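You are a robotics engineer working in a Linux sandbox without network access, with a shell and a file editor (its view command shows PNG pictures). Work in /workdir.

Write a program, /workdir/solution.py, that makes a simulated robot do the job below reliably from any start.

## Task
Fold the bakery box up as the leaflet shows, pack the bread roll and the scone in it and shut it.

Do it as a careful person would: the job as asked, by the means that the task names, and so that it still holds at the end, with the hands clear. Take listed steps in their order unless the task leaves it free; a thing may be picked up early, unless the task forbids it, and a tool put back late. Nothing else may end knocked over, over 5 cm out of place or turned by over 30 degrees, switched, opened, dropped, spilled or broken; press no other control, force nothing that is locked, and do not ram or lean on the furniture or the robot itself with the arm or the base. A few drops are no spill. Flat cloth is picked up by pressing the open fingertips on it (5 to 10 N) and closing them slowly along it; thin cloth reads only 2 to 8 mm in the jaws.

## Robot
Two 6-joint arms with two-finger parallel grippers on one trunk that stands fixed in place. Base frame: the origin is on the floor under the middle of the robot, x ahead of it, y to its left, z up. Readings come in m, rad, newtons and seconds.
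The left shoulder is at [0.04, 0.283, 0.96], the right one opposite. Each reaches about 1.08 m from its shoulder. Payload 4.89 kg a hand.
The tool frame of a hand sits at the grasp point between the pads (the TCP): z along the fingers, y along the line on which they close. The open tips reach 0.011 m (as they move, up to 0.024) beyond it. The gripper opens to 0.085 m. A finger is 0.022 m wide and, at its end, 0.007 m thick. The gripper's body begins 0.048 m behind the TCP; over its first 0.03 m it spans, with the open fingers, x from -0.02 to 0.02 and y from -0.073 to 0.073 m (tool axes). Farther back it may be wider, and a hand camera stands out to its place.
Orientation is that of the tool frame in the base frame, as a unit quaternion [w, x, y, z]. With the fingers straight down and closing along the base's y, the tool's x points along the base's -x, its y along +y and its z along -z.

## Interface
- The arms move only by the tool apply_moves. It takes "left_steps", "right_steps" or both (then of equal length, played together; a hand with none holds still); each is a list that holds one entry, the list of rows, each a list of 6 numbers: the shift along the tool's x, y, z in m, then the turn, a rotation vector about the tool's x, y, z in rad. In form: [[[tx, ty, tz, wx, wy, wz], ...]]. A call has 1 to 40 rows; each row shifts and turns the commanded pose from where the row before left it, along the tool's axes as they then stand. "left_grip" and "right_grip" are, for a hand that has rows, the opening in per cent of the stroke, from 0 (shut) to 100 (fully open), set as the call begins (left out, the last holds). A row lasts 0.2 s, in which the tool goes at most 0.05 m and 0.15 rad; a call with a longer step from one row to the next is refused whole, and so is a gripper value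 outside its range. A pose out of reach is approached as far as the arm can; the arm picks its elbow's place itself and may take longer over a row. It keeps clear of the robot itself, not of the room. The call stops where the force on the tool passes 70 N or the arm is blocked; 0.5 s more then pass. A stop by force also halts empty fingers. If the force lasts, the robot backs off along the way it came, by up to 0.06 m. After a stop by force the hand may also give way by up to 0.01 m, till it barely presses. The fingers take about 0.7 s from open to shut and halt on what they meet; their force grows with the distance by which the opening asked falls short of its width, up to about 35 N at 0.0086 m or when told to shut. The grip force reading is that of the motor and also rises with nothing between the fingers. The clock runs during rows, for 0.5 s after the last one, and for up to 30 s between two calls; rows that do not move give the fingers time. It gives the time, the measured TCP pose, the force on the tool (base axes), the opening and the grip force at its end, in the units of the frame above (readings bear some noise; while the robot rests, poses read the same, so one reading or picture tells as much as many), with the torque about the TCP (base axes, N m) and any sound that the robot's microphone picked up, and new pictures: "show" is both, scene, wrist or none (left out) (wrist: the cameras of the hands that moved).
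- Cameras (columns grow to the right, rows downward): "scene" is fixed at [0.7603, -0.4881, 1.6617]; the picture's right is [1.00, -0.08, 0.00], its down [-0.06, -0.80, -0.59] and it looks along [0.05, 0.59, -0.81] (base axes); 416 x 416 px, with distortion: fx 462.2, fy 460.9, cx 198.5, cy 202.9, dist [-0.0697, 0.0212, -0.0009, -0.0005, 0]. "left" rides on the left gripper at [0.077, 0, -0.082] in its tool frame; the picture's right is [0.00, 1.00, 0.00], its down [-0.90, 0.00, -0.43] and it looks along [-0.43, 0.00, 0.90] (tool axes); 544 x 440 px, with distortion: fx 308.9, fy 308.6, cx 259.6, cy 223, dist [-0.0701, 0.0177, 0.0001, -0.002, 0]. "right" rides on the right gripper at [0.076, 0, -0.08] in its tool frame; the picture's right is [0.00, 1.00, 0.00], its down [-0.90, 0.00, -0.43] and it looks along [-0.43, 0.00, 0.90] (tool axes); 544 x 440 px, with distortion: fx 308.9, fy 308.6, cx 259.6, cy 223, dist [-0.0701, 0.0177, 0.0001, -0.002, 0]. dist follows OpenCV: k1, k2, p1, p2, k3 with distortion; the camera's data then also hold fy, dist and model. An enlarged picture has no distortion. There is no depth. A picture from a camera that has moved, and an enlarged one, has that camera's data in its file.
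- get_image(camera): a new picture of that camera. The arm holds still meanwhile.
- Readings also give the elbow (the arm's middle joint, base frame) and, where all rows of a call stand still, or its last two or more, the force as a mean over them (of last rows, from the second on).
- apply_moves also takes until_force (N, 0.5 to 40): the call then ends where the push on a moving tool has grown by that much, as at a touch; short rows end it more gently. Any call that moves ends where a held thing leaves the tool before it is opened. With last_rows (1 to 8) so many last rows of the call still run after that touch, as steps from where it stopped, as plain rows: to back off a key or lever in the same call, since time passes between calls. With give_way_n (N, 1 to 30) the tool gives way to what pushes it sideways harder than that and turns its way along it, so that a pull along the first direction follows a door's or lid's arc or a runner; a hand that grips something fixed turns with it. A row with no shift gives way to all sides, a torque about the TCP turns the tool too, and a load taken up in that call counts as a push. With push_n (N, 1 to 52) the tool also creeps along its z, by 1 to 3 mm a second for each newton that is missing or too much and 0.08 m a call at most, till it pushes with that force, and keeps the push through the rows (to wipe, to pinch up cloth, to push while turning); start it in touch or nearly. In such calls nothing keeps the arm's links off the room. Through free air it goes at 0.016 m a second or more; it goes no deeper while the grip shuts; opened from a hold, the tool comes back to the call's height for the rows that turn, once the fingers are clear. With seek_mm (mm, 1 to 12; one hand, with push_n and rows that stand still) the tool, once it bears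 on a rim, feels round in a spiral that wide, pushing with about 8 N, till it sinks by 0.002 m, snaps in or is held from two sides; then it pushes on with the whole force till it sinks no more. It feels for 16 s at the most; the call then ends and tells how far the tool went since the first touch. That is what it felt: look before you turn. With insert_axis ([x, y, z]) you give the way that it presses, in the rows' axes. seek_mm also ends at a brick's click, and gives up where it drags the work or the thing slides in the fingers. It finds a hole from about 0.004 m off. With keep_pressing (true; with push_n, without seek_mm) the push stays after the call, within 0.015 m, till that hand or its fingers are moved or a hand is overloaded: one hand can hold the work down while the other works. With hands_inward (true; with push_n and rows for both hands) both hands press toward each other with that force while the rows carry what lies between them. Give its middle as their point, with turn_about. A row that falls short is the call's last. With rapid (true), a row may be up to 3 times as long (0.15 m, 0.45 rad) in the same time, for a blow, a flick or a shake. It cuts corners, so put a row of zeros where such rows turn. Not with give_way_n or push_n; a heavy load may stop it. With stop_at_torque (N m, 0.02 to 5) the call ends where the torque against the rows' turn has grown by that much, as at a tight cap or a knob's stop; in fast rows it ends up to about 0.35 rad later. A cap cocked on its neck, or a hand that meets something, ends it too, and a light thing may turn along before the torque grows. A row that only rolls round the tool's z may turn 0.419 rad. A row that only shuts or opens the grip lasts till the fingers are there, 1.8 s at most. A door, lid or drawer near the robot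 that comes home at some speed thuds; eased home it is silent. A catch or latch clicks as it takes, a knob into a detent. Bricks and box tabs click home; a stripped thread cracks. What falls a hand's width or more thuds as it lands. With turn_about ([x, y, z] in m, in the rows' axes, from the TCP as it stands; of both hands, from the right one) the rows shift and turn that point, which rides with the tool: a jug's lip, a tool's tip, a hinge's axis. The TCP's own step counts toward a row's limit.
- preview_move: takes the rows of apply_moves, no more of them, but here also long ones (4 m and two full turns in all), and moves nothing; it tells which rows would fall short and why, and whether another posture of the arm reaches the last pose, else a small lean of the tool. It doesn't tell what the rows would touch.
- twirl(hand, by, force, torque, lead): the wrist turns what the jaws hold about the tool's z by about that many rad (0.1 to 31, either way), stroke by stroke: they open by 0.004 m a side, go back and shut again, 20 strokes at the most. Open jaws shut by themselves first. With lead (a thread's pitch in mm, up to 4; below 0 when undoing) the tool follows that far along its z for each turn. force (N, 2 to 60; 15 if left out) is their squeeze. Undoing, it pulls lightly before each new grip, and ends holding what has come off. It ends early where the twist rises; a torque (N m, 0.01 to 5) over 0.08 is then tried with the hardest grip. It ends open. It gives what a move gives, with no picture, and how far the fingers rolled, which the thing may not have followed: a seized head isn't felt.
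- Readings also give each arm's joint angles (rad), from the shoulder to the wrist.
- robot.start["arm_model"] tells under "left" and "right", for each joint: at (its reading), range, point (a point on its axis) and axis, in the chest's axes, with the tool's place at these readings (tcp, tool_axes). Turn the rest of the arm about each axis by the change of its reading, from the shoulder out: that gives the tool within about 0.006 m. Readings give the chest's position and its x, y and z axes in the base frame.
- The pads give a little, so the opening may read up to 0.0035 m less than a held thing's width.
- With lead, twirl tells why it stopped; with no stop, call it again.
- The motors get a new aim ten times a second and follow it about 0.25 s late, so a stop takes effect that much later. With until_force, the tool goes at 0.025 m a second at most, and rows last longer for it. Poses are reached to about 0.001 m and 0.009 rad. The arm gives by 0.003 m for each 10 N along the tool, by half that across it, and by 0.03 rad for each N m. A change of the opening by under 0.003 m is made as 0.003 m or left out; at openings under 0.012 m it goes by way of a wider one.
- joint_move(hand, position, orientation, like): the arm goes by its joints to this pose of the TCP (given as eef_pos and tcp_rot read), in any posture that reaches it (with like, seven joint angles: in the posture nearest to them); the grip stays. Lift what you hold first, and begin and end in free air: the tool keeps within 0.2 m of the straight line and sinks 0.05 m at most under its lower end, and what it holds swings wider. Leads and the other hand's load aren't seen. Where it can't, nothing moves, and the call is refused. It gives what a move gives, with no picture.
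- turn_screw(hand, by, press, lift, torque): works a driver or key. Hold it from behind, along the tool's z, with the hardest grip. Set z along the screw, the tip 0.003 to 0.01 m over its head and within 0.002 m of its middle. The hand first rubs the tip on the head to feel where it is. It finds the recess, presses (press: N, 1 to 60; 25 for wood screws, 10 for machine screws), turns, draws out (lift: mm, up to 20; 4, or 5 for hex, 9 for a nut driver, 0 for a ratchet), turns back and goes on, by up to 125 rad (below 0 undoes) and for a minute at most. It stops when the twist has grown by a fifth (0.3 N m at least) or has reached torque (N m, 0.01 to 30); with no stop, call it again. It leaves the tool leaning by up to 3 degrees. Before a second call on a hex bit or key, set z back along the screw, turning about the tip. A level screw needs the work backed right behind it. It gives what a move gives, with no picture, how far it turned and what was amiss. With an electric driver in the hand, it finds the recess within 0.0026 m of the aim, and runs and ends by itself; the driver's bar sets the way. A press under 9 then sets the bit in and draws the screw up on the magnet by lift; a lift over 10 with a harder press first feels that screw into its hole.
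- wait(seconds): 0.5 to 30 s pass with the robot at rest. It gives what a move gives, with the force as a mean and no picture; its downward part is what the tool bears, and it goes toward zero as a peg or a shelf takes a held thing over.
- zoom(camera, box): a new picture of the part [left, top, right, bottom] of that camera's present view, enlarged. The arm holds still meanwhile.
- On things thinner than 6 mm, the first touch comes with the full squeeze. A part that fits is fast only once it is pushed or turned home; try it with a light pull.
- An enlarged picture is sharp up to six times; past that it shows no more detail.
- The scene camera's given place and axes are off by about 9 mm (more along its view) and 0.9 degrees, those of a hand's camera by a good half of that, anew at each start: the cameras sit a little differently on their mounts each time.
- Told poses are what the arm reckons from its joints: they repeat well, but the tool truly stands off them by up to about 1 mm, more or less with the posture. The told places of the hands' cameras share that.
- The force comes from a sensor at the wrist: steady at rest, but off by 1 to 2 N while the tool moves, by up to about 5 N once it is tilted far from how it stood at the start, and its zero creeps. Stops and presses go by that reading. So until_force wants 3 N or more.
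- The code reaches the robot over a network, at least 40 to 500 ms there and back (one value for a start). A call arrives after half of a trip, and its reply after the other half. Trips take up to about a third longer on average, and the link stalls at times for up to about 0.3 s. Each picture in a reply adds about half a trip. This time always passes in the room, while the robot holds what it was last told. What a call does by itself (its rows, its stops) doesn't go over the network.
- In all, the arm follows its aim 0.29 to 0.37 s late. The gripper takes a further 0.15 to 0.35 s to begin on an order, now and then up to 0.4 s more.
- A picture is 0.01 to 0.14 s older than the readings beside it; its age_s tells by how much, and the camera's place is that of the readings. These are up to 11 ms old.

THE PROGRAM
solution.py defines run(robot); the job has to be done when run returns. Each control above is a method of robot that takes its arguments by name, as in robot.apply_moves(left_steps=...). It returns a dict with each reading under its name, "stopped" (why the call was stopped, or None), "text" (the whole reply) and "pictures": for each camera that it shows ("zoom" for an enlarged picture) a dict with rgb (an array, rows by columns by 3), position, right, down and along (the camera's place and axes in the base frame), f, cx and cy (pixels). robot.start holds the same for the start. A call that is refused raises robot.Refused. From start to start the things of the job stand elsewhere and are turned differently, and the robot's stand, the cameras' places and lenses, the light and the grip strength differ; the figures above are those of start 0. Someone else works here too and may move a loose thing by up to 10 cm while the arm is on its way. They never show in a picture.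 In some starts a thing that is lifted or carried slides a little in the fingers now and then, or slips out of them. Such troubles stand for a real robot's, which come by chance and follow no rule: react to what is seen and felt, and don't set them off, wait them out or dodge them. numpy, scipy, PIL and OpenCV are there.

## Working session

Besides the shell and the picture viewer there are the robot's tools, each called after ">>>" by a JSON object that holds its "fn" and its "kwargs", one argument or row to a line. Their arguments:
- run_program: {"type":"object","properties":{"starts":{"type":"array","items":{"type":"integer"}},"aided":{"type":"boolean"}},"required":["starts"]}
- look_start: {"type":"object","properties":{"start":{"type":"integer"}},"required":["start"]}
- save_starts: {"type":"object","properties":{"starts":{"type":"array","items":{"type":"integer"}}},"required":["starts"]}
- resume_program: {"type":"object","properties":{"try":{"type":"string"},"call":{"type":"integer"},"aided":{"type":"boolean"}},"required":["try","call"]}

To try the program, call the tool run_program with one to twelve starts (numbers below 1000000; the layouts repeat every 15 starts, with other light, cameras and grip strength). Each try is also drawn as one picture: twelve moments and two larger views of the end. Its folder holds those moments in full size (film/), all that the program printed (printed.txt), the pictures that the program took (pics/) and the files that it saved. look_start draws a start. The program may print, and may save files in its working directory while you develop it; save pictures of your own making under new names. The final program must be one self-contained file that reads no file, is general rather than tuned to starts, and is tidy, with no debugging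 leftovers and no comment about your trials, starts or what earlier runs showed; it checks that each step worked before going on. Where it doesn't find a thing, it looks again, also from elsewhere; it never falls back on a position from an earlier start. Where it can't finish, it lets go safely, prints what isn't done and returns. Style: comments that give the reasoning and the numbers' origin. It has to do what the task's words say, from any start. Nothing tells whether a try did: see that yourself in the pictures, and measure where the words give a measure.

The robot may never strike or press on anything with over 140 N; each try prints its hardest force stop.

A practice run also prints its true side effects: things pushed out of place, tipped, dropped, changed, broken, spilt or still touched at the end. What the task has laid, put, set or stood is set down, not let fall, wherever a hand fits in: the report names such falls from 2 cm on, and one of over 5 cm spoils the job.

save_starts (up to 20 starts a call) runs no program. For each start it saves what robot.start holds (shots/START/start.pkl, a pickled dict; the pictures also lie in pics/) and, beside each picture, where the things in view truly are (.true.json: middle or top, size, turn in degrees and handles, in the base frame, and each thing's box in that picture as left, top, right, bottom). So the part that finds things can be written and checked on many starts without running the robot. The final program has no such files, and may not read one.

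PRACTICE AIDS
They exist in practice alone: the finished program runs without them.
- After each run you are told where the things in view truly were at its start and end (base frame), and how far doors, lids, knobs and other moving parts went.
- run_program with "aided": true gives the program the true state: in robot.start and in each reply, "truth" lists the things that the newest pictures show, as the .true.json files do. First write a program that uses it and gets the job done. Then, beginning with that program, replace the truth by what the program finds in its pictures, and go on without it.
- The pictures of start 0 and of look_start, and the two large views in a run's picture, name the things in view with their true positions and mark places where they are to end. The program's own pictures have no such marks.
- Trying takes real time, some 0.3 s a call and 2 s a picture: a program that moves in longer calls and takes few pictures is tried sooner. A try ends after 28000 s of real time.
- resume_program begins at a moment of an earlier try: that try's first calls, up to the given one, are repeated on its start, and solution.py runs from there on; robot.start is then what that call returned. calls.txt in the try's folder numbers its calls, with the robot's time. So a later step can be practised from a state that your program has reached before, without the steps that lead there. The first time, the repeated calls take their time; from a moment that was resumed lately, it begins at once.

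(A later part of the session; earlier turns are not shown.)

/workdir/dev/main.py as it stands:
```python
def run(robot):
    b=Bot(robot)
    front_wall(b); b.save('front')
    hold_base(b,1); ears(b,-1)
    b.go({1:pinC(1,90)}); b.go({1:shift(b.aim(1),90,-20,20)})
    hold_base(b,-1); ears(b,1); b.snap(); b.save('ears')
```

```bash
cd /workdir; ls; ls runs | tail -30; wc -l dev/*.py; cat mk.sh
```

```text
dev
mk.sh
pics
runs
shots
solution.py
start0
tools
002_start0
003_start14
004_start14
005_start14
006_start14
007_start14
008_start14
009_start14
010_start14
011_start14
012_start14
013_start14
014_start14
015_start14
016_start14
017_start14
018_start14
019_start14
020_start14
021_start14
022_start14
023_start14
024_start14
025_start14
026_start14
  124 dev/chk.py
   36 dev/e1.py
   18 dev/e2.py
   25 dev/e3.py
   19 dev/e4.py
   16 dev/e5.py
   25 dev/e6.py
   21 dev/e7.py
   60 dev/geo.py
  141 dev/lib.py
    6 dev/main.py
   78 dev/ops.py
  118 dev/rt.py
  687 total
#!/bin/bash
cd /workdir; cat dev/geo.py dev/rt.py dev/ops.py dev/main.py > solution.py; python3 -c "import solution"
```

```bash
cd /workdir; cat dev/geo.py dev/rt.py
```

```text
import numpy as np, cv2
from scipy.spatial.transform import Rotation as Rot
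np.set_printoptions(precision=3, suppress=True, linewidth=200)
D = np.pi/180
def unit(v):
    v=np.asarray(v,float); return v/np.linalg.norm(v)
def pose(p,R=np.eye(3)):
    T=np.eye(4); T[:3,:3]=R; T[:3,3]=p; return T
def rot(axis,deg): return Rot.from_rotvec(unit(axis)*deg*D).as_matrix()
def turn(p,axis,deg):
    R=rot(axis,deg); p=np.asarray(p,float); return pose(p-R@p,R)
def ap(T,P): return np.asarray(P,float)@T[:3,:3].T+T[:3,3]
def frame(z,y=None,x=None):
    z=unit(z)
    if y is not None:
        y=np.asarray(y,float); y=unit(y-z*(y@z)); x=np.cross(y,z)
    else:
        x=np.asarray(x,float); x=unit(x-z*(x@z)); y=np.cross(z,x)
    return np.stack([x,y,z],1)
def interp(A,B,t):
    w=Rot.from_matrix(A[:3,:3].T@B[:3,:3]).as_rotvec()
    return pose(A[:3,3]*(1-t)+B[:3,3]*t, A[:3,:3]@Rot.from_rotvec(w*t).as_matrix())
def gap(A,B):
    return np.linalg.norm(A[:3,3]-B[:3,3]), Rot.from_matrix(A[:3,:3].T@B[:3,:3]).magnitude()
MID=0.75
def _panels():
    sym=lambda h:h+[(-x,y) for x,y in h[::-1]]
    P={'base':(None,None,None,sym([(80.7,-51),(80.7,51)])),
       'F':('base',(0,-51),(-1,0),sym([(0,-94),(7.8,-97.2),(11,-105),(78.4,-105),(78.4,-51)])),
       'B':('base',(0,51),(1,0),sym([(78.4,51),(78.4,105.1)])),
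       'lid':('B',(0,105.1),(1,0),sym([(72.6,105.1),(72.6,204.9)])),
       'tuck':('lid',(0,204.9),(1,0),sym([(68,204.9),(68,233.5),(65.3,243.5),(58,250.8),(48,253.5)]))}
    ear=[(78.4,52.5),(120,52.5),(124,56.5),(124,87),(100,101.5),(78.4,103)]
    for n,s in (('l',-1),('r',1)):
        m=lambda h,t=1:[(s*x,t*y) for x,y in h]
        P[n+'fe']=('F',(s*78.4,0),(0,-s),m(ear,-1)); P[n+'be']=('B',(s*78.4,0),(0,-s),m(ear))
        P[n+'ow']=('base',(s*80.7,0),(0,-s),m([(80.7,-50.5),(134.7,-50.5),(134.7,50.5),(80.7,50.5)]))
        P[n+'wt']=(n+'ow',(s*134.7,0),(0,-s),m([(134.7,-50.5),(139.5,-50.5),(139.5,50.5),(134.7,50.5)]))
        P[n+'iw']=(n+'wt',(s*139.5,0),(0,-s),m([(139.5,-48),(192,-45),(192,45),(139.5,48)]))
        P[n+'lw']=('lid',(s*72.6,0),(0,-s),m([(72.6,107),(79,109),(86,113),(94,119),(103,129),(117,150),(117,184),(72.6,200)]))
    return P
PANELS=_panels()
def folded(a):
    """panel name -> pose of its flat coordinates (z=0 mid-plane) in the box frame"""
    T={'base':pose([0,0,MID])}
    for k,(par,p,ax,_) in PANELS.items():
        if par: T[k]=T[par]@turn([*p,0],[*ax,0],a.get(k,0))
    return T
def ext(w): return np.interp(w,[0,17,34,51,68,85],[24.2,24.6,23.4,21,17.2,11.1])
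def tip(p,R,w=0,at=(0,0,0)):
    return pose(np.array(p,float)-R@(np.array(at,float)+[0,0,ext(w)]),R)
def corners(w=0,sides=(-1,1)):
    h=w/2
    return np.array([(x*a,s*(h+y),z) for s in sides for a in (-1,1) for x,y,z in ((11,0,0),(11,7,0),(7,13,-6))],float)
def touch(T,xy,R,w=0,gapmm=0,sides=(-1,1)):
    """tool pose whose fingertip touches the outer face of the panel with pose T, tip's middle over the flat point xy"""
    n=T[:3,2]; C=corners(w,sides); mid=np.array([0,np.mean(sides)*(w/2+3.5),0])
    reach=((C-mid)@R.T@n).max()
    return tip(ap(T,[*xy,-MID-reach-gapmm]),R,w,mid)
def shift(T,x=0,y=0,z=0): return pose([x,y,z])@T
def row(A,B):
    M=np.linalg.inv(A)@B
    return [float(v) for v in np.r_[M[:3,3]/1000,Rot.from_matrix(M[:3,:3]).as_rotvec()]]
class Arm:
    J=[0,1,3,4,5,6]
    def __init__(s,start,h):
        m=start['arm_model'][h]; c=np.array(start['chest position'])
        s.at=np.array(m['at'])[s.J]; s.rng=np.array(m['range'])[s.J]
        s.pt=(np.array(m['point'])[s.J]+c)*1000; s.ax=np.array([unit(a) for a in np.array(m['axis'])[s.J]])
        s.T0=pose((np.array(m['tcp'])+c)*1000,frame(m['tool_axes'][2],y=m['tool_axes'][1]))
    def links(s,q):
        M=np.eye(4); out=[]
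        Rs=Rot.from_rotvec(s.ax*(q-s.at)[:,None]).as_matrix()
        for R,p in zip(Rs,s.pt):
            M=M@pose(p-R@p,R); out.append(M)
        return out
    def fk(s,q): return s.links(q)[-1]@s.T0
    def ik(s,T,q,it=80):
        q=q.copy()
        for _ in range(it):
            L=s.links(q); E=L[-1]@s.T0
            e=np.r_[T[:3,3]-E[:3,3],300*Rot.from_matrix(T[:3,:3]@E[:3,:3].T).as_rotvec()]
            if np.linalg.norm(e)<0.1: break
            a=np.array([M[:3,:3]@x for M,x in zip(L,s.ax)]); p=np.array([ap(M,x) for M,x in zip(L,s.pt)])
            Jm=np.r_[np.cross(a,E[:3,3]-p).T,300*a.T]
            d=Jm.T@np.linalg.solve(Jm@Jm.T+100*np.eye(6),e)
            q=q+d*min(1,0.3/np.abs(d).max()); q[:5]=np.clip(q[:5],s.rng[:5,0],s.rng[:5,1]); q[5]=(q[5]+np.pi)%(2*np.pi)-np.pi
        return q,np.linalg.norm(e)
HAND={-1:'left',1:'right'}
SH={'front wall':'F','back wall':'B','lid':'lid','tuck flap':'tuck'}
def short(k): return SH.get(k) or ''.join(w[0] for w in k.split())
class Bot:
    """hands are -1 (left), +1 (right); poses in mm, box frame s.B"""
    def __init__(s,robot):
        s.r=robot; s.last=robot.start; s.truth={}; s.B=np.eye(4); s.w={}
        st=robot.start if 'arm_model' in robot.start else __import__('pickle').load(open('/workdir/shots/14/start.pkl','rb'))
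        s.arm={h:Arm(st,HAND[h]) for h in HAND}
        s.note(robot.start); s.C={h:s.base(h) for h in HAND}
        if robot.start['time_s']>0.5:
            S=__import__('pickle').load(open('/workdir/dev/state.pkl','rb')); s.C=S['C']; s.B=S['B']; s.truth={**S['truth'],**s.truth}
    def save(s,name):
        __import__('pickle').dump({'C':s.C,'B':s.B,'truth':s.truth},open(name+'.pkl','wb'))
        print('== saved',name,'t=%.1f'%s.last['time_s'])
    def note(s,rep):
        if 'left_eef_pos' in rep: s.last=rep
        t=rep.get('truth')
        if t:
            for th in (t['things'] if isinstance(t,dict) else t): s.truth[th['name']]=th
        for l in rep.get('text','').split('\n'):
            if any(k in l.lower() for k in ('click','thud','crack','sound','heard','slip','left the')): print('   !!',l[:200])
        return rep
    def base(s,h):
        q=s.last[HAND[h]+'_tcp_rot']
        return pose(np.array(s.last[HAND[h]+'_eef_pos'])*1000,Rot.from_quat([q[1],q[2],q[3],q[0]]).as_matrix())
    def T(s,h): return np.linalg.inv(s.B)@s.base(h)
    def aim(s,h): return np.linalg.inv(s.B)@s.C[h]
    def F(s,h): return s.B[:3,:3].T@np.array(s.last.get(HAND[h]+'_mean force',s.last[HAND[h]+'_contact_force']))
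    def W(s,h): return s.last[HAND[h]+'_gripper_width']*1000
    def go(s,paths,step=40,turn=0.13,grip={},hold=0,**kw):
        paths={h:[s.B@T for T in (p if isinstance(p,list) else [p])] for h,p in paths.items()}
        n=max(len(p) for p in paths.values())
        cur={h:s.C[h] for h in paths}; seq={h:[] for h in paths}
        for i in range(n):
            tg={h:p[min(i,len(p)-1)] for h,p in paths.items()}
            k=1
            for h in paths:
                d,a=gap(cur[h],tg[h]); k=max(k,int(np.ceil(d/step)),int(np.ceil(a/turn)))
            for h in paths:
                seq[h]+=[interp(cur[h],tg[h],(j+1)/k) for j in range(k)]; cur[h]=tg[h]
        for h in paths: seq[h]+=[cur[h]]*hold
        N=len(seq[h]); i=0
        while i<N:
            a=dict(kw)
            if i+40<N: a.pop('show',None)
            for h in paths:
                P=[s.C[h]]+seq[h][i:i+40]; s.C[h]=P[-1]
                a[HAND[h]+'_steps']=[[row(P[j],P[j+1]) for j in range(len(P)-1)]]
                if h in grip: a[HAND[h]+'_grip']=grip[h]/0.85
            rep=s.note(s.r.apply_moves(**a))
            if rep['stopped']:
                for h in HAND: s.C[h]=s.base(h)
                if 'left the tool' in rep['stopped']:
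                    i+=int(rep['stopped'].split('row ')[1].split()[0])-1
                    Bi=np.linalg.inv(s.B)
                    return s.go({h:[Bi@T for T in seq[h][i:]] for h in paths},step+1,turn+0.01,grip,0,**kw)
                if 'as much as was asked' not in rep['stopped']: print('   stopped:',rep['stopped'])
                break
            i+=40
        for h in paths:
            d,a=gap(s.base(h),s.C[h])
            if (d>4 and np.linalg.norm(s.F(h))<4) or a>0.04: print('   OFF',h,round(d,1),round(a,3),[l for l in rep['text'].split(chr(10)) if ': [' not in l and len(l)>40])
            if d>40: raise SystemExit('off')
        return rep
    def travel(s,goals,**kw):
        out={}
        for h,T in goals.items():
            A=s.arm[h]; q0=np.array(s.last[HAND[h]+'_joint angles'])[Arm.J]; q1,e=A.ik(s.B@T,q0)
            if e>1 or abs(q1[5])>3.04: print('   travel: bad ik',h,q1,e)
            T0=s.aim(h); n=max(1,int(np.abs(q1-q0)[3:].max()/0.5)+1)
            out[h]=(T0,T,q0,q1,n)
        n=max(o[4] for o in out.values()); Ri=s.B[:3,:3].T
        return s.go({h:[pose(T0[:3,3]+(T[:3,3]-T0[:3,3])*k/n,Ri@s.arm[h].fk(q0+(q1-q0)*k/n)[:3,:3]) for k in range(1,n)]+[T] for h,(T0,T,q0,q1,_) in out.items()},**kw)
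    def grip(s,h,w,hold=4,**kw): return s.go({h:s.aim(h)},grip={h:w},hold=hold,**kw)
    def wait(s,t): return s.note(s.r.wait(seconds=t))
    def truebox(s):
        b=s.truth['bakery box']
        return pose([b['centre'][0]*1000,b['centre'][1]*1000,740],rot([0,0,1],b['yaw']))
    def angles(s):
        return {short(k[11:]):v['now'] for k,v in s.truth.items() if 'now' in v}
    def rep(s,tag,*hs):
        bx=s.truth['bakery box']; c=ap(np.linalg.inv(s.B),np.array(bx['centre'])*1000)
        f=lambda v,n=1:' '.join('%.*f'%(n,x) for x in v)
        t=''.join(' %s[%s] F[%s] w%.1f'%(HAND[h][0].upper(),f(ap(s.T(h),[0,0,ext(s.W(h))]),0),f(s.F(h)),s.W(h)) for h in hs)
        print(tag+t,'|',' '.join('%s%.0f'%(k,v) for k,v in sorted(s.angles().items()) if abs(v)>1),'| box',f(c,0),'y%.0f'%(bx['yaw']-np.arctan2(s.B[1,0],s.B[0,0])/D),'t%s'%bx['tilt'],flush=True)
    def snap(s,half=190,at=(0,20,50)):
        c=s.r.start.get('pictures',{}).get('scene') or __import__('pickle').load(open('/workdir/shots/14/start.pkl','rb'))['pictures']['scene']
        d=ap(s.B,at)/1000-c['position']; z=d@c['along']; u=c['cx']+c['f']*(d@c['right'])/z; v=c['cy']+c['f']*(d@c['down'])/z; r=c['f']*half/1000/z
        s.note(s.r.zoom(camera='scene',box=[int(max(0,u-r)),int(max(0,v-r)),int(min(415,u+r)),int(min(415,v+r))]))
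```

```bash
cd /workdir; cat dev/ops.py dev/main.py; cat dev/chk.py
```

```text
EDGE=-25
def lean(s,t,x=(0,-1,0)):
    """tool whose body lies toward t (x mirrored for side s) from its tip"""
    return frame([-s*t[0],-t[1],-t[2]],x=[s*x[0],x[1],x[2]])
def drag(b,h,goal):
    R=frame([0,0,-1],x=[0,-1,0])
    for k in range(3):
        b.B=b.truebox(); G=np.linalg.inv(b.B)@goal; d,a=gap(G,np.eye(4))
        if d<2.5 and a<1.5*D: break
        b.travel({h:tip([0,10,15],R,76)},grip={h:76})
        P=tip([0,10,1.5-6],R,76); b.go({h:P},step=5,hold=1); b.rep('pressed',h)
        b.go({h:G@P},step=10,turn=0.04,hold=1); b.rep('dragged',h)
        b.go({h:shift(G@P,z=25)})
    b.B=b.truebox()
def pin(x,y,tilt,w=68,z=0):
    return tip([x,y,1.5+z],lean(1,(0,-np.sin(tilt*D),np.cos(tilt*D))),w,at=(11,0,0))
def key(K,a):
    K=np.array(K,float); return [np.interp(a,K[:,0],K[:,i]) for i in range(1,K.shape[1])]
def sweep(s,panel,K,a,rest={},rock=0,off=0):
    k=key(K,a+rock); T=rocked(rock)@folded({**rest,panel:a})[panel]
    return touch(T,(s*k[0],k[1]),lean(s,k[2:5],k[5:8] or T[:3,2]*[s,1,1]),gapmm=off)
def rocked(a): return turn([0,EDGE,0],[1,0,0],a)
KB=[(45,45,91,0.71,0.48,0.5,0,-0.7,0.7),(65,45,93,0.71,0.46,0.52,0,-0.9,0.4),(90,45,93,0.68,0.4,0.6,0,-1,0),(120,45,93,0.62,0.35,0.7,0,-1,0),(146,45,93,0.66,0.25,0.7,0,-1,0)]
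KF=[(-20,45,-85,0.4,-0.58,0.7,0.5,0.5,0),(45,45,-90,0.4,-0.58,0.7,0.5,0.5,0),(90,45,-93,0.45,-0.4,0.8,0.5,0.5,0),(146,45,-93,0.5,-0.2,0.84,0.5,0.5,0)]
def clamp(z,a=0): return rocked(a)@tip([20,-10,1.5+z],lean(1,(0.34,0,0.94),(-1,0,0)),62,at=(-11,0,0))
def back_wall(b):
    s=-1; P=lambda a,r=0,off=0:sweep(s,'B',KB,a,rock=r,off=off)
    out=P(0,45,20)@pose([0,0,-110])
    b.go({s:shift(b.aim(s),z=80)})
    b.travel({s:out},grip={s:0})
    b.travel({1:clamp(60)},grip={1:62})
    b.go({1:clamp(5)})
    b.go({1:[clamp(-5)]+[clamp(-5,a) for a in np.linspace(0,45,12)]},step=4,hold=2); b.rep('rocked',1)
    b.go({s:[P(0,45,20),P(0,45,9)]},step=20,hold=2); b.rep('under',s); b.snap()
    for R in ((45,30),(30,15),(15,0)):
        R=np.linspace(*R,5)
        b.go({1:[clamp(-8+r/15,r) for r in R],s:[P(70-r*70/45,r) for r in R]},hold=2); b.rep('rock %d'%R[-1],1,s)
    def arc(*A,**kw):
        for a0,a1 in zip(A,A[1:]):
            b.go({s:[P(a) for a in np.linspace(a0,a1,2+int(abs(a1-a0)/6))]},step=10,hold=2); b.rep('B %d'%a1,s)
    arc(70,82); b.wait(5); b.snap(); arc(82,55)
    b.go({s:P(45,0,14)}); b.rep('back',s)
    b.go({1:clamp(30)}); b.rep('free',1)
    b.travel({1:pin(0,-3,45,z=25)},grip={1:68}); b.go({1:pin(0,-3,45,z=-9)},step=5,hold=2); b.rep('pinned',1,s)
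    arc(55,70,90,120,135,146); b.snap()
    b.wait(12); b.rep('dwelt',s,1)
    arc(146,80)
    b.go({s:shift(b.aim(s),s*100,10,40)}); b.rep('away',1); b.snap()
def arc(b,s,P,*A,tag='',step=10,d=8):
    for a0,a1 in zip(A,A[1:]):
        b.go({s:[P(a) for a in np.linspace(a0,a1,2+int(abs(a1-a0)/d))]},step=step,hold=2); b.rep('%s %d'%(tag,a1),s)
KF=[(0,40,-90,0,-0.55,0.83,1,0,0),(45,40,-90,0.05,-0.55,0.83,1,0,0),(90,45,-93,0.25,-0.4,0.88,1,0,0),(146,48,-93,0.45,-0.2,0.87,1,0,0)]
pinB=lambda z:pin(42,10,10,50,z)
def pinC(s,z): return tip([s*55,-3,1.5+z],lean(s,(0.26,0,0.966),(1,0,0)),28,at=(11,0,0))
def front_wall(b):
    s=-1; P=lambda a:sweep(s,'F',KF,a)
    b.go({1:pin(0,-3,45,z=15)}); b.go({1:pinB(15)},grip={1:50}); b.go({1:pinB(-9)},step=5,hold=1)
    b.go({s:shift(b.aim(s),0,0,50)})
    b.travel({s:shift(P(0),0,-32,70)}); b.go({s:[shift(P(0),0,-32,-28),shift(P(0),0,-5,-28)]}); b.rep('under',s,1)
    b.go({s:P(0)},step=8,hold=2); b.rep('up',s)
    arc(b,s,P,0,45,90,135,150,tag='F'); b.snap(); b.wait(12); b.rep('dwelt',s)
    arc(b,s,P,150,70); b.go({s:shift(b.aim(s),0,-15,60)})
KE={'fe':[(0,108,-66,0.3,-0.28,0.91,0,-1,0),(160,108,-66,0.35,-0.2,0.91,0,-1,0)],
    'be':[(0,108,66,0.72,0.2,0.66,0,-1,0),(45,108,66,0.72,0.1,0.68,0,-1,0),(90,108,66,0.6,-0.15,0.78,0,-1,0),(160,108,66,0.42,-0.3,0.85,0,-1,0)]}
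def ears(b,s):
    n='lr'[s>0]; st=b.angles(); st={k:st[k] for k in 'FB'}
    for e in ('be','fe'):
        P=lambda a,off=0:sweep(s,n+e,KE[e],a,st,off=off)
        b.go({s:shift(b.aim(s),z=max(0,110-b.aim(s)[2,3]))})
        out=P(0,12)@pose([0,0,-70])
        b.travel({s:shift(out,z=120-out[2,3])},grip={s:0}); b.go({s:[out,P(0,12),P(0)]})
        arc(b,s,P,0,90,152,tag=n+e); 
        if s<0: b.snap()
        b.wait(5); b.rep('dwelt',s); arc(b,s,P,152,65)
        b.go({s:P(65)@pose([0,0,-70])})
def hold_base(b,s):
    b.go({s:shift(b.aim(s),z=max(0,110-b.aim(s)[2,3]))})
    b.travel({s:pinC(s,90)},grip={s:28}); b.go({s:pinC(s,5)}); b.go({s:pinC(s,-9)},step=5,hold=1); b.rep('held',s)
def run(robot):
    b=Bot(robot)
    front_wall(b); b.save('front')
    hold_base(b,1); ears(b,-1)
    b.go({1:pinC(1,90)}); b.go({1:shift(b.aim(1),90,-20,20)})
    hold_base(b,-1); ears(b,1); b.snap(); b.save('ears')
import pickle,sys
sys.path.insert(0,'/workdir/dev')
from geo import *
def gboxes(w):
    e=ext(w); h=w/2; o=np.interp(w,[0,85],[62,76]); B={}
    for s,n in ((-1,'-'),(1,'+')):
        f=lambda x,y0,y1,z0,z1:((-x,min(s*y0,s*y1),z0),(x,max(s*y0,s*y1),z1))
        B['pad'+n]=f(11,h,h+7,e-38,e); B['back'+n]=f(7,h+7,h+13,e-44,e-6); B['knuck'+n]=f(14,h,h+32,e-58,e-44)
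        B['mid'+n]=f(20,h*0.5,(h+32+o)/2,-58,e-58); B['coup'+n]=f(20,0,o,-90,-55)
    B['palm']=((-20,-43,-78),(20,43,-50)); B['body']=((-36,-43,-103),(36,43,-78)); B['cyl']=((-37.5,-37.5,-200),(37.5,37.5,-103))
    B['wrist']=((-40,-40,-300),(40,40,-190))
    B['sbox']=((-56,-18,-122),(-33,18,-86)); B['cam']=((63,-22,-118),(97,22,-82)); B['arm']=((30,-15,-125),(70,15,-100))
    return {k:np.array(v,float) for k,v in B.items()}
def _samp(poly):
    p=np.array(poly,np.float32); out=[]
    for a,b in zip(p,np.roll(p,-1,0)):
        n=int(np.linalg.norm(b-a)/2)+1; out+=[a+(b-a)*k/n for k in range(n)]
    for x in np.arange(p[:,0].min(),p[:,0].max(),3):
        for y in np.arange(p[:,1].min(),p[:,1].max(),3):
            if cv2.pointPolygonTest(p,(float(x),float(y)),False)>0: out.append((x,y))
    o=np.array(out); return np.c_[o,0*o[:,0]]
SAMP={k:_samp(v[3]) for k,v in PANELS.items()}
def sdf(P,b):
    q=np.abs(P-b.mean(0))-(b[1]-b[0])/2
def bpts(b,n=5):
    g=np.stack(np.meshgrid(*[np.linspace(b[0,i],b[1,i],n) for i in range(3)]),-1).reshape(-1,3); return g
def clear(T,w,a,edge=-15,other=None,lim=10,Tb=np.eye(4)):
    F=folded(a); I=np.linalg.inv(T); G=gboxes(w); out=[]
    for k in PANELS:
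        P=ap(I@Tb@F[k],SAMP[k]); d={g:sdf(P,b).min()-MID for g,b in G.items()}
        g=min(d,key=d.get)
        if d[g]<lim: out.append((d[g],k,g))
    d={}
    for g,b in G.items():
        P=ap(T,bpts(b)); q=np.c_[edge-P[:,1],P[:,2]]
        d[g]=(np.linalg.norm(np.maximum(q,0),axis=1)+np.minimum(q.max(1),0)).min()
    g=min(d,key=d.get)
    if d[g]<lim: out.append((d[g],'TABLE',g))
    if other is not None:
        d={}
        for g2,b2 in gboxes(other[1]).items():
            P=ap(I@other[0],bpts(b2))
            for g,b in G.items(): d[g+'/'+g2]=sdf(P,b).min()
        g=min(d,key=d.get)
        if d[g]<40: out.append((d[g],'HAND',g))
    return sorted(out)
def say(o): return ' '.join('%s:%s %.0f'%(k,g,d) for d,k,g in o)
class Arm:
    J=[0,1,3,4,5,6]
    def __init__(s,start,h):
        m=start['arm_model'][h]; c=np.array(start['chest position'])
        s.at=np.array(m['at'])[s.J]; s.rng=np.array(m['range'])[s.J]
        s.pt=(np.array(m['point'])[s.J]+c)*1000; s.ax=np.array([unit(a) for a in np.array(m['axis'])[s.J]])
        s.T0=pose((np.array(m['tcp'])+c)*1000,frame(m['tool_axes'][2],y=m['tool_axes'][1]))
    def links(s,q):
        M=np.eye(4); out=[]
        Rs=Rot.from_rotvec(s.ax*(q-s.at)[:,None]).as_matrix()
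        for R,p in zip(Rs,s.pt):
            M=M@pose(p-R@p,R); out.append(M)
        return out
    def fk(s,q): return s.links(q)[-1]@s.T0
    def pts(s,q): return np.array([ap(M,p) for M,p in zip(s.links(q),s.pt)])
    def ik(s,T,q=None,it=80):
        q=(s.at if q is None else q).copy()
        for _ in range(it):
            L=s.links(q); E=L[-1]@s.T0
            e=np.r_[T[:3,3]-E[:3,3],300*Rot.from_matrix(T[:3,:3]@E[:3,:3].T).as_rotvec()]
            if np.linalg.norm(e)<0.1: break
            a=np.array([M[:3,:3]@x for M,x in zip(L,s.ax)]); p=np.array([ap(M,x) for M,x in zip(L,s.pt)])
            Jm=np.r_[np.cross(a,E[:3,3]-p).T,300*a.T]
            d=Jm.T@np.linalg.solve(Jm@Jm.T+100*np.eye(6),e)
            q=q+d*min(1,0.3/np.abs(d).max()); q[:5]=np.clip(q[:5],s.rng[:5,0],s.rng[:5,1])
        return q,np.linalg.norm(e)
ST=pickle.load(open('/workdir/shots/14/start.pkl','rb'))
ARM={h:Arm(ST,h) for h in ('left','right')}
SITES={'near':pose([427,30,740],rot([0,0,1],-90)),'mid':pose([560,20,740],rot([0,0,1],-90)),'far':pose([670,0,740],rot([0,0,1],-90)),
       'diag':pose([620,15,740],rot([0,0,1],-45))}
def reach(h,Ts,sites=SITES):
    """joint ranges used along a path, per site"""
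    for n,B in sites.items():
        q=None; Q=[]; E=0; Z=[]; K=[]
        for T in Ts:
            q,e=ARM[h].ik(B@T,q)
            if not Q: q[5]=(q[5]+np.pi)%(2*np.pi)-np.pi
            Q.append(q); E=max(E,e); Z.append(ARM[h].pts(q)[3:,2].min()-740); K.append(keepout(h,B@T,q))
        Q=np.array(Q)/D
        bad=E>1 or np.abs(Q[:,5]).max()>170 or np.abs(np.sin(Q[:,4]*D)).min()<0.35 or Q[:,2].max()>158 or Q[:,2].min()<20 or min(K)[0]<15
        print('   %-4s %s err%.0f'%(n,'BAD' if bad else 'ok ',E),' '.join('q%d %.0f..%.0f'%(i+1,Q[:,i].min(),Q[:,i].max()) for i in range(6)),'wristz %.0f body %.0f out %.0f'%(min(Z),min(K)[0],max(k[1] for k in K)))
def draw(items,a,out,Tb=np.eye(4),views=((0,0),(90,0),(0,90),(35,25)),sc=1.1):
    """orthographic wire views; items = [(T,w)]"""
    ims=[]; F=folded(a)
    for az,el in views:
        V=rot([1,0,0],el-90)@rot([0,0,1],-az); im=np.full((440,520,3),255,np.uint8)
        pr=lambda P:np.int32(((P-[0,30,70])@V.T)[:,:2]*[sc,-sc]+[260,220])
        for k,v in PANELS.items(): cv2.polylines(im,[pr(ap(Tb@F[k],np.c_[v[3],np.zeros(len(v[3]))]))],True,(0,120,200),1,cv2.LINE_AA)
        for i,(T,w) in enumerate(items):
            for b in gboxes(w).values():
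                cv2.polylines(im,[cv2.convexHull(pr(ap(T,bpts(b,2))))],True,[(200,0,0),(0,150,0),(0,0,200),(0,0,0)][i%4],1,cv2.LINE_AA)
        ims.append(im)
    cv2.imwrite(out,np.vstack([np.hstack(ims[i:i+2]) for i in range(0,len(ims),2)]))
def solve(h,T):
    q,e=ARM[h].ik(T); q[5]=(q[5]+np.pi)%(2*np.pi)-np.pi; return q,e
def spheres(h,T,w,q=None):
    q,e=ARM[h].ik(T,q); P=ARM[h].pts(q); W=ap(T,[0,0,-242]); out=[]
    def seg(n,a,b,r):
        k=int(np.linalg.norm(b-a)/15)+2
        out.extend((n,a+(b-a)*t,r) for t in np.linspace(0,1,k))
    seg('fore',P[2],P[3],38); seg('w1',P[3]+(P[3]-P[4])*0.16,P[4],40); seg('w2',P[4]+(P[4]-W)*0.1,W+(W-P[4])*0.1,40); seg('w3',ap(T,[0,0,-262]),ap(T,[0,0,-125]),40)
    for g,b in gboxes(w).items():
        if g not in ('cyl','wrist'): out.extend((g,p,0) for p in ap(T,bpts(b,4)))
    return [o[0] for o in out],np.array([o[1] for o in out]),np.array([o[2] for o in out]),q
def arms(TL,wl,TR,wr,sites=SITES):
    s=''
    for n,B in sites.items():
        a,Pa,ra,_=spheres('left',B@TL,wl); b,Pb,rb,_=spheres('right',B@TR,wr)
        d=np.linalg.norm(Pa[:,None]-Pb[None],axis=2)-ra[:,None]-rb[None]; i,j=np.unravel_index(d.argmin(),d.shape)
        s+=' %s %.0f %s/%s'%(n,d.min(),a[i],b[j])
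    return s

def keepout(h,T,q,w=0):
    n,P,r,_=spheres(h,T,w,q); r=np.where(r>0,r+35,0); d=np.c_[P[:,0]-160,P[:,2]-780]
    out=(P[:,1]*(1 if h=='left' else -1)+np.maximum(r-35,0))[P[:,0]>200].max()
    return (np.linalg.norm(np.maximum(d,0),axis=1)+np.minimum(d.max(1),0)-r).min(),out
```

```bash
cd /workdir; cat runs/026_start14/printed.txt; tail -5 runs/026_start14/calls.txt; ls runs/026_start14 runs/026_start14/pics; cat shots/14/pics/000_scene.true.json | head -c 5000
```

```text
   !! stopped in row 1 (right hand): the held thing left the tool; the commanded pose is now the measured one
under L[-40 -97 -40] F[-1.6 -5.4 -0.7] w0.0 R[42 22 3] F[2.0 -1.7 20.1] w51.6 | B79 F-1 lbe-1 lid-10 llw1 rbe-1 | box 0 -1 1 y1 t0
up L[-41 -90 -13] F[-0.4 -1.5 -2.9] w0.0 | B78 F28 lbe-1 lid-10 llw1 rbe-1 | box 0 0 1 y0 t0
F 45 L[-41 -89 18] F[0.5 -1.6 -3.0] w0.0 | B78 F47 lbe-1 lid-10 llw1 rbe-1 | box 0 0 1 y0 t0
F 90 L[-45 -62 43] F[0.8 -2.3 -1.9] w0.0 | B78 F88 lbe-1 lid-10 llw1 rbe-1 | box 0 0 1 y0 t0
F 135 L[-48 -27 37] F[0.8 -2.2 -0.2] w0.0 | B78 F133 lbe-1 lid-10 llw1 rbe-1 | box 0 0 1 y0 t0
F 150 L[-48 -19 30] F[2.2 -6.2 4.4] w0.0 | B78 F146 lbe-1 lfe-17 lid-10 llw1 rbe-1 rfe-17 | box 0 0 1 y0 t0
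dwelt L[-48 -19 30] F[1.0 -4.6 2.7] w0.0 | B78 F146 lbe-1 lfe-20 lid-10 llw1 rbe-1 rfe-20 | box 0 0 1 y0 t0
 70 L[-43 -77 35] F[0.2 0.1 -0.8] w0.0 | B78 F87 lbe-1 lfe-9 lid-10 llw1 rbe-1 rfe-9 | box 0 0 1 y0 t0
== saved front t=133.1
   !! stopped in row 3 (right hand): the held thing left the tool; the commanded pose is now the measured one
held R[44 -3 4] F[1.0 -4.8 23.9] w29.3 | B78 F87 lbe-1 lfe-9 lid-10 llw1 rbe-1 rfe-9 | box 0 0 1 y0 t0
lbe 90 L[-86 26 21] F[-0.5 -0.6 -0.1] w0.0 | B85 F87 lbe88 lfe-9 lid-10 llw1 rbe-1 rfe-9 | box 0 0 1 y0 t0
lbe 152 L[-57 31 21] F[-0.2 -0.8 -0.6] w0.0 | B70 F87 lbe146 lfe-9 lid-10 llw1 rbe-1 rfe-9 | box 0 0 1 y0 t0
dwelt L[-57 31 21] F[-0.2 -0.9 -0.5] w0.0 | B70 F87 lbe146 lfe-9 lid-10 llw1 rbe-1 rfe-9 | box 0 0 1 y0 t0
 65 L[-100 32 20] F[0.7 -1.5 -0.5] w0.0 | B70 F87 lbe85 lfe-9 lid-10 llw1 rbe-1 rfe-9 | box 0 0 1 y0 t0
lfe 90 L[-89 -22 17] F[-0.8 -0.4 -0.5] w0.0 | B70 F88 lbe85 lfe86 lid-10 llw1 rbe-1 rfe-9 | box 0 0 1 y0 t0
lfe 152 L[-59 -26 16] F[-0.3 0.0 -0.3] w0.0 | B70 F83 lbe85 lfe150 lid-10 llw1 rbe-1 rfe-9 | box 0 0 1 y0 t0
dwelt L[-59 -26 17] F[-0.1 0.2 -0.2] w0.0 | B70 F82 lbe85 lfe150 lid-10 llw1 rbe-1 rfe-9 | box 0 0 1 y0 t0
 65 L[-102 -30 16] F[0.6 -0.1 -0.5] w0.0 | B70 F81 lbe85 lfe88 lid-10 llw1 rbe-1 rfe-9 | box 0 0 1 y0 t0
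   !! stopped in row 3 (right hand): the held thing left the tool; the commanded pose is now the measured one
held L[-44 -2 4] F[-1.0 -3.8 22.5] w29.5 | B70 F81 lbe85 lfe88 lid-10 llw1 rbe-1 rfe-9 | box 0 0 1 y0 t0
rbe 90 R[87 28 25] F[-0.3 0.7 0.8] w0.0 | B80 F81 lbe85 lfe88 lid-10 llw1 rbe86 rfe-9 | box 0 0 1 y0 t0
rbe 152 R[57 34 23] F[-0.2 -0.3 0.7] w0.0 | B70 F81 lbe85 lfe88 lid-10 llw1 rbe148 rfe-9 | box 0 0 1 y0 t0
dwelt R[57 34 23] F[-0.1 -0.4 0.7] w0.0 | B70 F81 lbe85 lfe88 lid-10 llw1 rbe148 rfe-9 | box 0 0 1 y0 t0
 65 R[101 34 23] F[-1.5 -0.4 0.2] w0.0 | B68 F81 lbe85 lfe88 lid-10 llw1 rbe87 rfe-9 | box 0 0 1 y0 t0
rfe 90 R[90 -24 20] F[0.3 -0.1 0.4] w0.0 | B68 F88 lbe85 lfe88 lid-10 llw1 rbe87 rfe84 | box 0 0 1 y0 t0
rfe 152 R[59 -28 19] F[0.2 0.7 0.7] w0.0 | B68 F81 lbe85 lfe88 lid-10 llw1 rbe87 rfe153 | box 0 0 1 y0 t0
dwelt R[59 -28 19] F[0.0 0.9 0.8] w0.0 | B68 F81 lbe85 lfe88 lid-10 llw1 rbe87 rfe153 | box 0 0 1 y0 t0
 65 R[102 -32 19] F[-0.9 0.1 0.5] w0.0 | B68 F79 lbe85 lfe88 lid-10 llw1 rbe87 rfe90 | box 0 0 1 y0 t0
== saved ears t=247.6
98 237.0 s apply_moves
99 242.7 s wait
100 246.3 s apply_moves
101 247.6 s apply_moves
102 247.8 s zoom
runs/026_start14:
calls.txt
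ears.pkl
film
film.png
front.pkl
pics
printed.txt
solution.py

runs/026_start14/pics:
055_zoom.json
055_zoom.png
072_zoom.json
072_zoom.png
090_zoom.json
090_zoom.png
101_zoom.json
101_zoom.png
134_zoom.json
134_zoom.png
{"time_s": 0.0, "things": [{"name": "bakery box", "centre": [0.537, 0.013, 0.741], "size": [0.161, 0.102, 0.002], "yaw": -83.0, "tilt": 0, "foot_top_z": [0.74, 0.742], "box": [87, 219, 158, 264]}, {"name": "bread roll", "centre": [0.679, -0.282, 0.768], "size": [0.057, 0.057, 0.036], "yaw": -90.0, "tilt": 0, "foot_top_z": [0.75, 0.786], "box": [241, 191, 265, 213]}, {"name": "bakery box inside", "top": [0.541, 0.014, 0.742], "size": [0.122, 0.076], "yaw": -83.0}, {"name": "scone", "centre": [0.679, -0.378, 0.768], "size": [0.052, 0.053, 0.037], "yaw": -90.0, "tilt": 0, "foot_top_z": [0.75, 0.787], "box": [282, 195, 305, 218]}, {"name": "bakery box left wall top", "centre": [0.521, 0.149, 0.741], "moves": "turns", "axis": [0.99, 0.12, 0.0], "pivot": [0.521, 0.147, 0.741], "now": -0.0, "shut_open": [90.0, 0.0], "box": [62, 220, 70, 259]}, {"name": "bakery box left outer wall", "centre": [0.524, 0.12, 0.741], "moves": "turns", "axis": [0.99, 0.12, 0.0], "pivot": [0.528, 0.093, 0.741], "now": -0.0, "shut_open": [90.0, 0.0], "box": [64, 218, 92, 261]}, {"name": "bakery box left inner wall", "centre": [0.517, 0.178, 0.741], "handles": [[0.515, 0.197, 0.741]], "moves": "turns", "axis": [0.99, 0.12, 0.0], "pivot": [0.521, 0.152, 0.741], "now": -0.0, "shut_open": [90.0, 0.0], "box": [41, 220, 68, 259]}, {"name": "bakery box left back ear", "centre": [0.601, 0.122, 0.741], "handles": [[0.595, 0.138, 0.741]], "moves": "turns", "axis": [0.99, 0.12, 0.0], "pivot": [0.606, 0.1, 0.741], "now": 0.0, "shut_open": [90.0, 0.0], "box": [74, 199, 96, 219]}, {"name": "bakery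 box left front ear", "centre": [0.45, 0.104, 0.741], "handles": [[0.451, 0.121, 0.741]], "moves": "turns", "axis": [0.99, 0.12, 0.0], "pivot": [0.45, 0.081, 0.741], "now": -0.0, "shut_open": [90.0, 0.0], "box": [66, 261, 87, 283]}, {"name": "bakery box back wall", "centre": [0.615, 0.022, 0.741], "moves": "turns", "axis": [0.12, -0.99, 0.0], "pivot": [0.588, 0.019, 0.741], "now": -0.0, "shut_open": [90.0, 0.0], "box": [93, 199, 159, 222]}, {"name": "bakery box left lid wing", "centre": [0.681, 0.124, 0.741], "handles": [[0.69, 0.143, 0.741]], "moves": "turns", "axis": [0.99, 0.12, 0.0], "pivot": [0.682, 0.104, 0.741], "now": 0.0, "shut_open": [90.0, 0.0], "box": [82, 165, 102, 199]}, {"name": "bakery box front wall", "centre": [0.46, 0.004, 0.741], "moves": "turns", "axis": [-0.12, 0.99, 0.0], "pivot": [0.487, 0.007, 0.741], "now": 0.0, "shut_open": [90.0, 0.0], "box": [84, 261, 154, 286]}, {"name": "bakery box lid", "centre": [0.691, 0.032, 0.741], "moves": "turns", "axis": [0.12, -0.99, 0.0], "pivot": [0.642, 0.026, 0.741], "now": -0.0, "shut_open": [90.0, 0.0], "box": [97, 163, 159, 201]}, {"name": "bakery box right back ear", "centre": [0.625, -0.078, 0.741], "handles": [[0.624, -0.095, 0.741]], "moves": "turns", "axis": [-0.99, -0.12, 0.0], "pivot": [0.625, -0.055, 0.741], "now": 0.0, "shut_open": [90.0, 0.0], "box": [157, 202, 177, 222]}, {"name": "bakery box right outer wall", "centre": [0.55, -0.094, 0.741], "moves": "turns", "axis": [-0.99, -0.12, 0.0], "pivot": [0.547, -0.067, 0.741], "now": -0.0, "shut_open": [90.0, 0.0], "box": [155, 221, 181, 265]}, {"name": "bakery box tuck flap", "centre": [0.764, 0.041, 0.741], "handles": [[0.78, 0.043, 0.741]], "moves": "turns", "axis": [0.12, -0.99, 0.0], "pivot": [0.741, 0.038, 0.741], "now": -0.0, "shut_open": [90.0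, 0.0], "box": [104, 146, 158, 165]}]}
```

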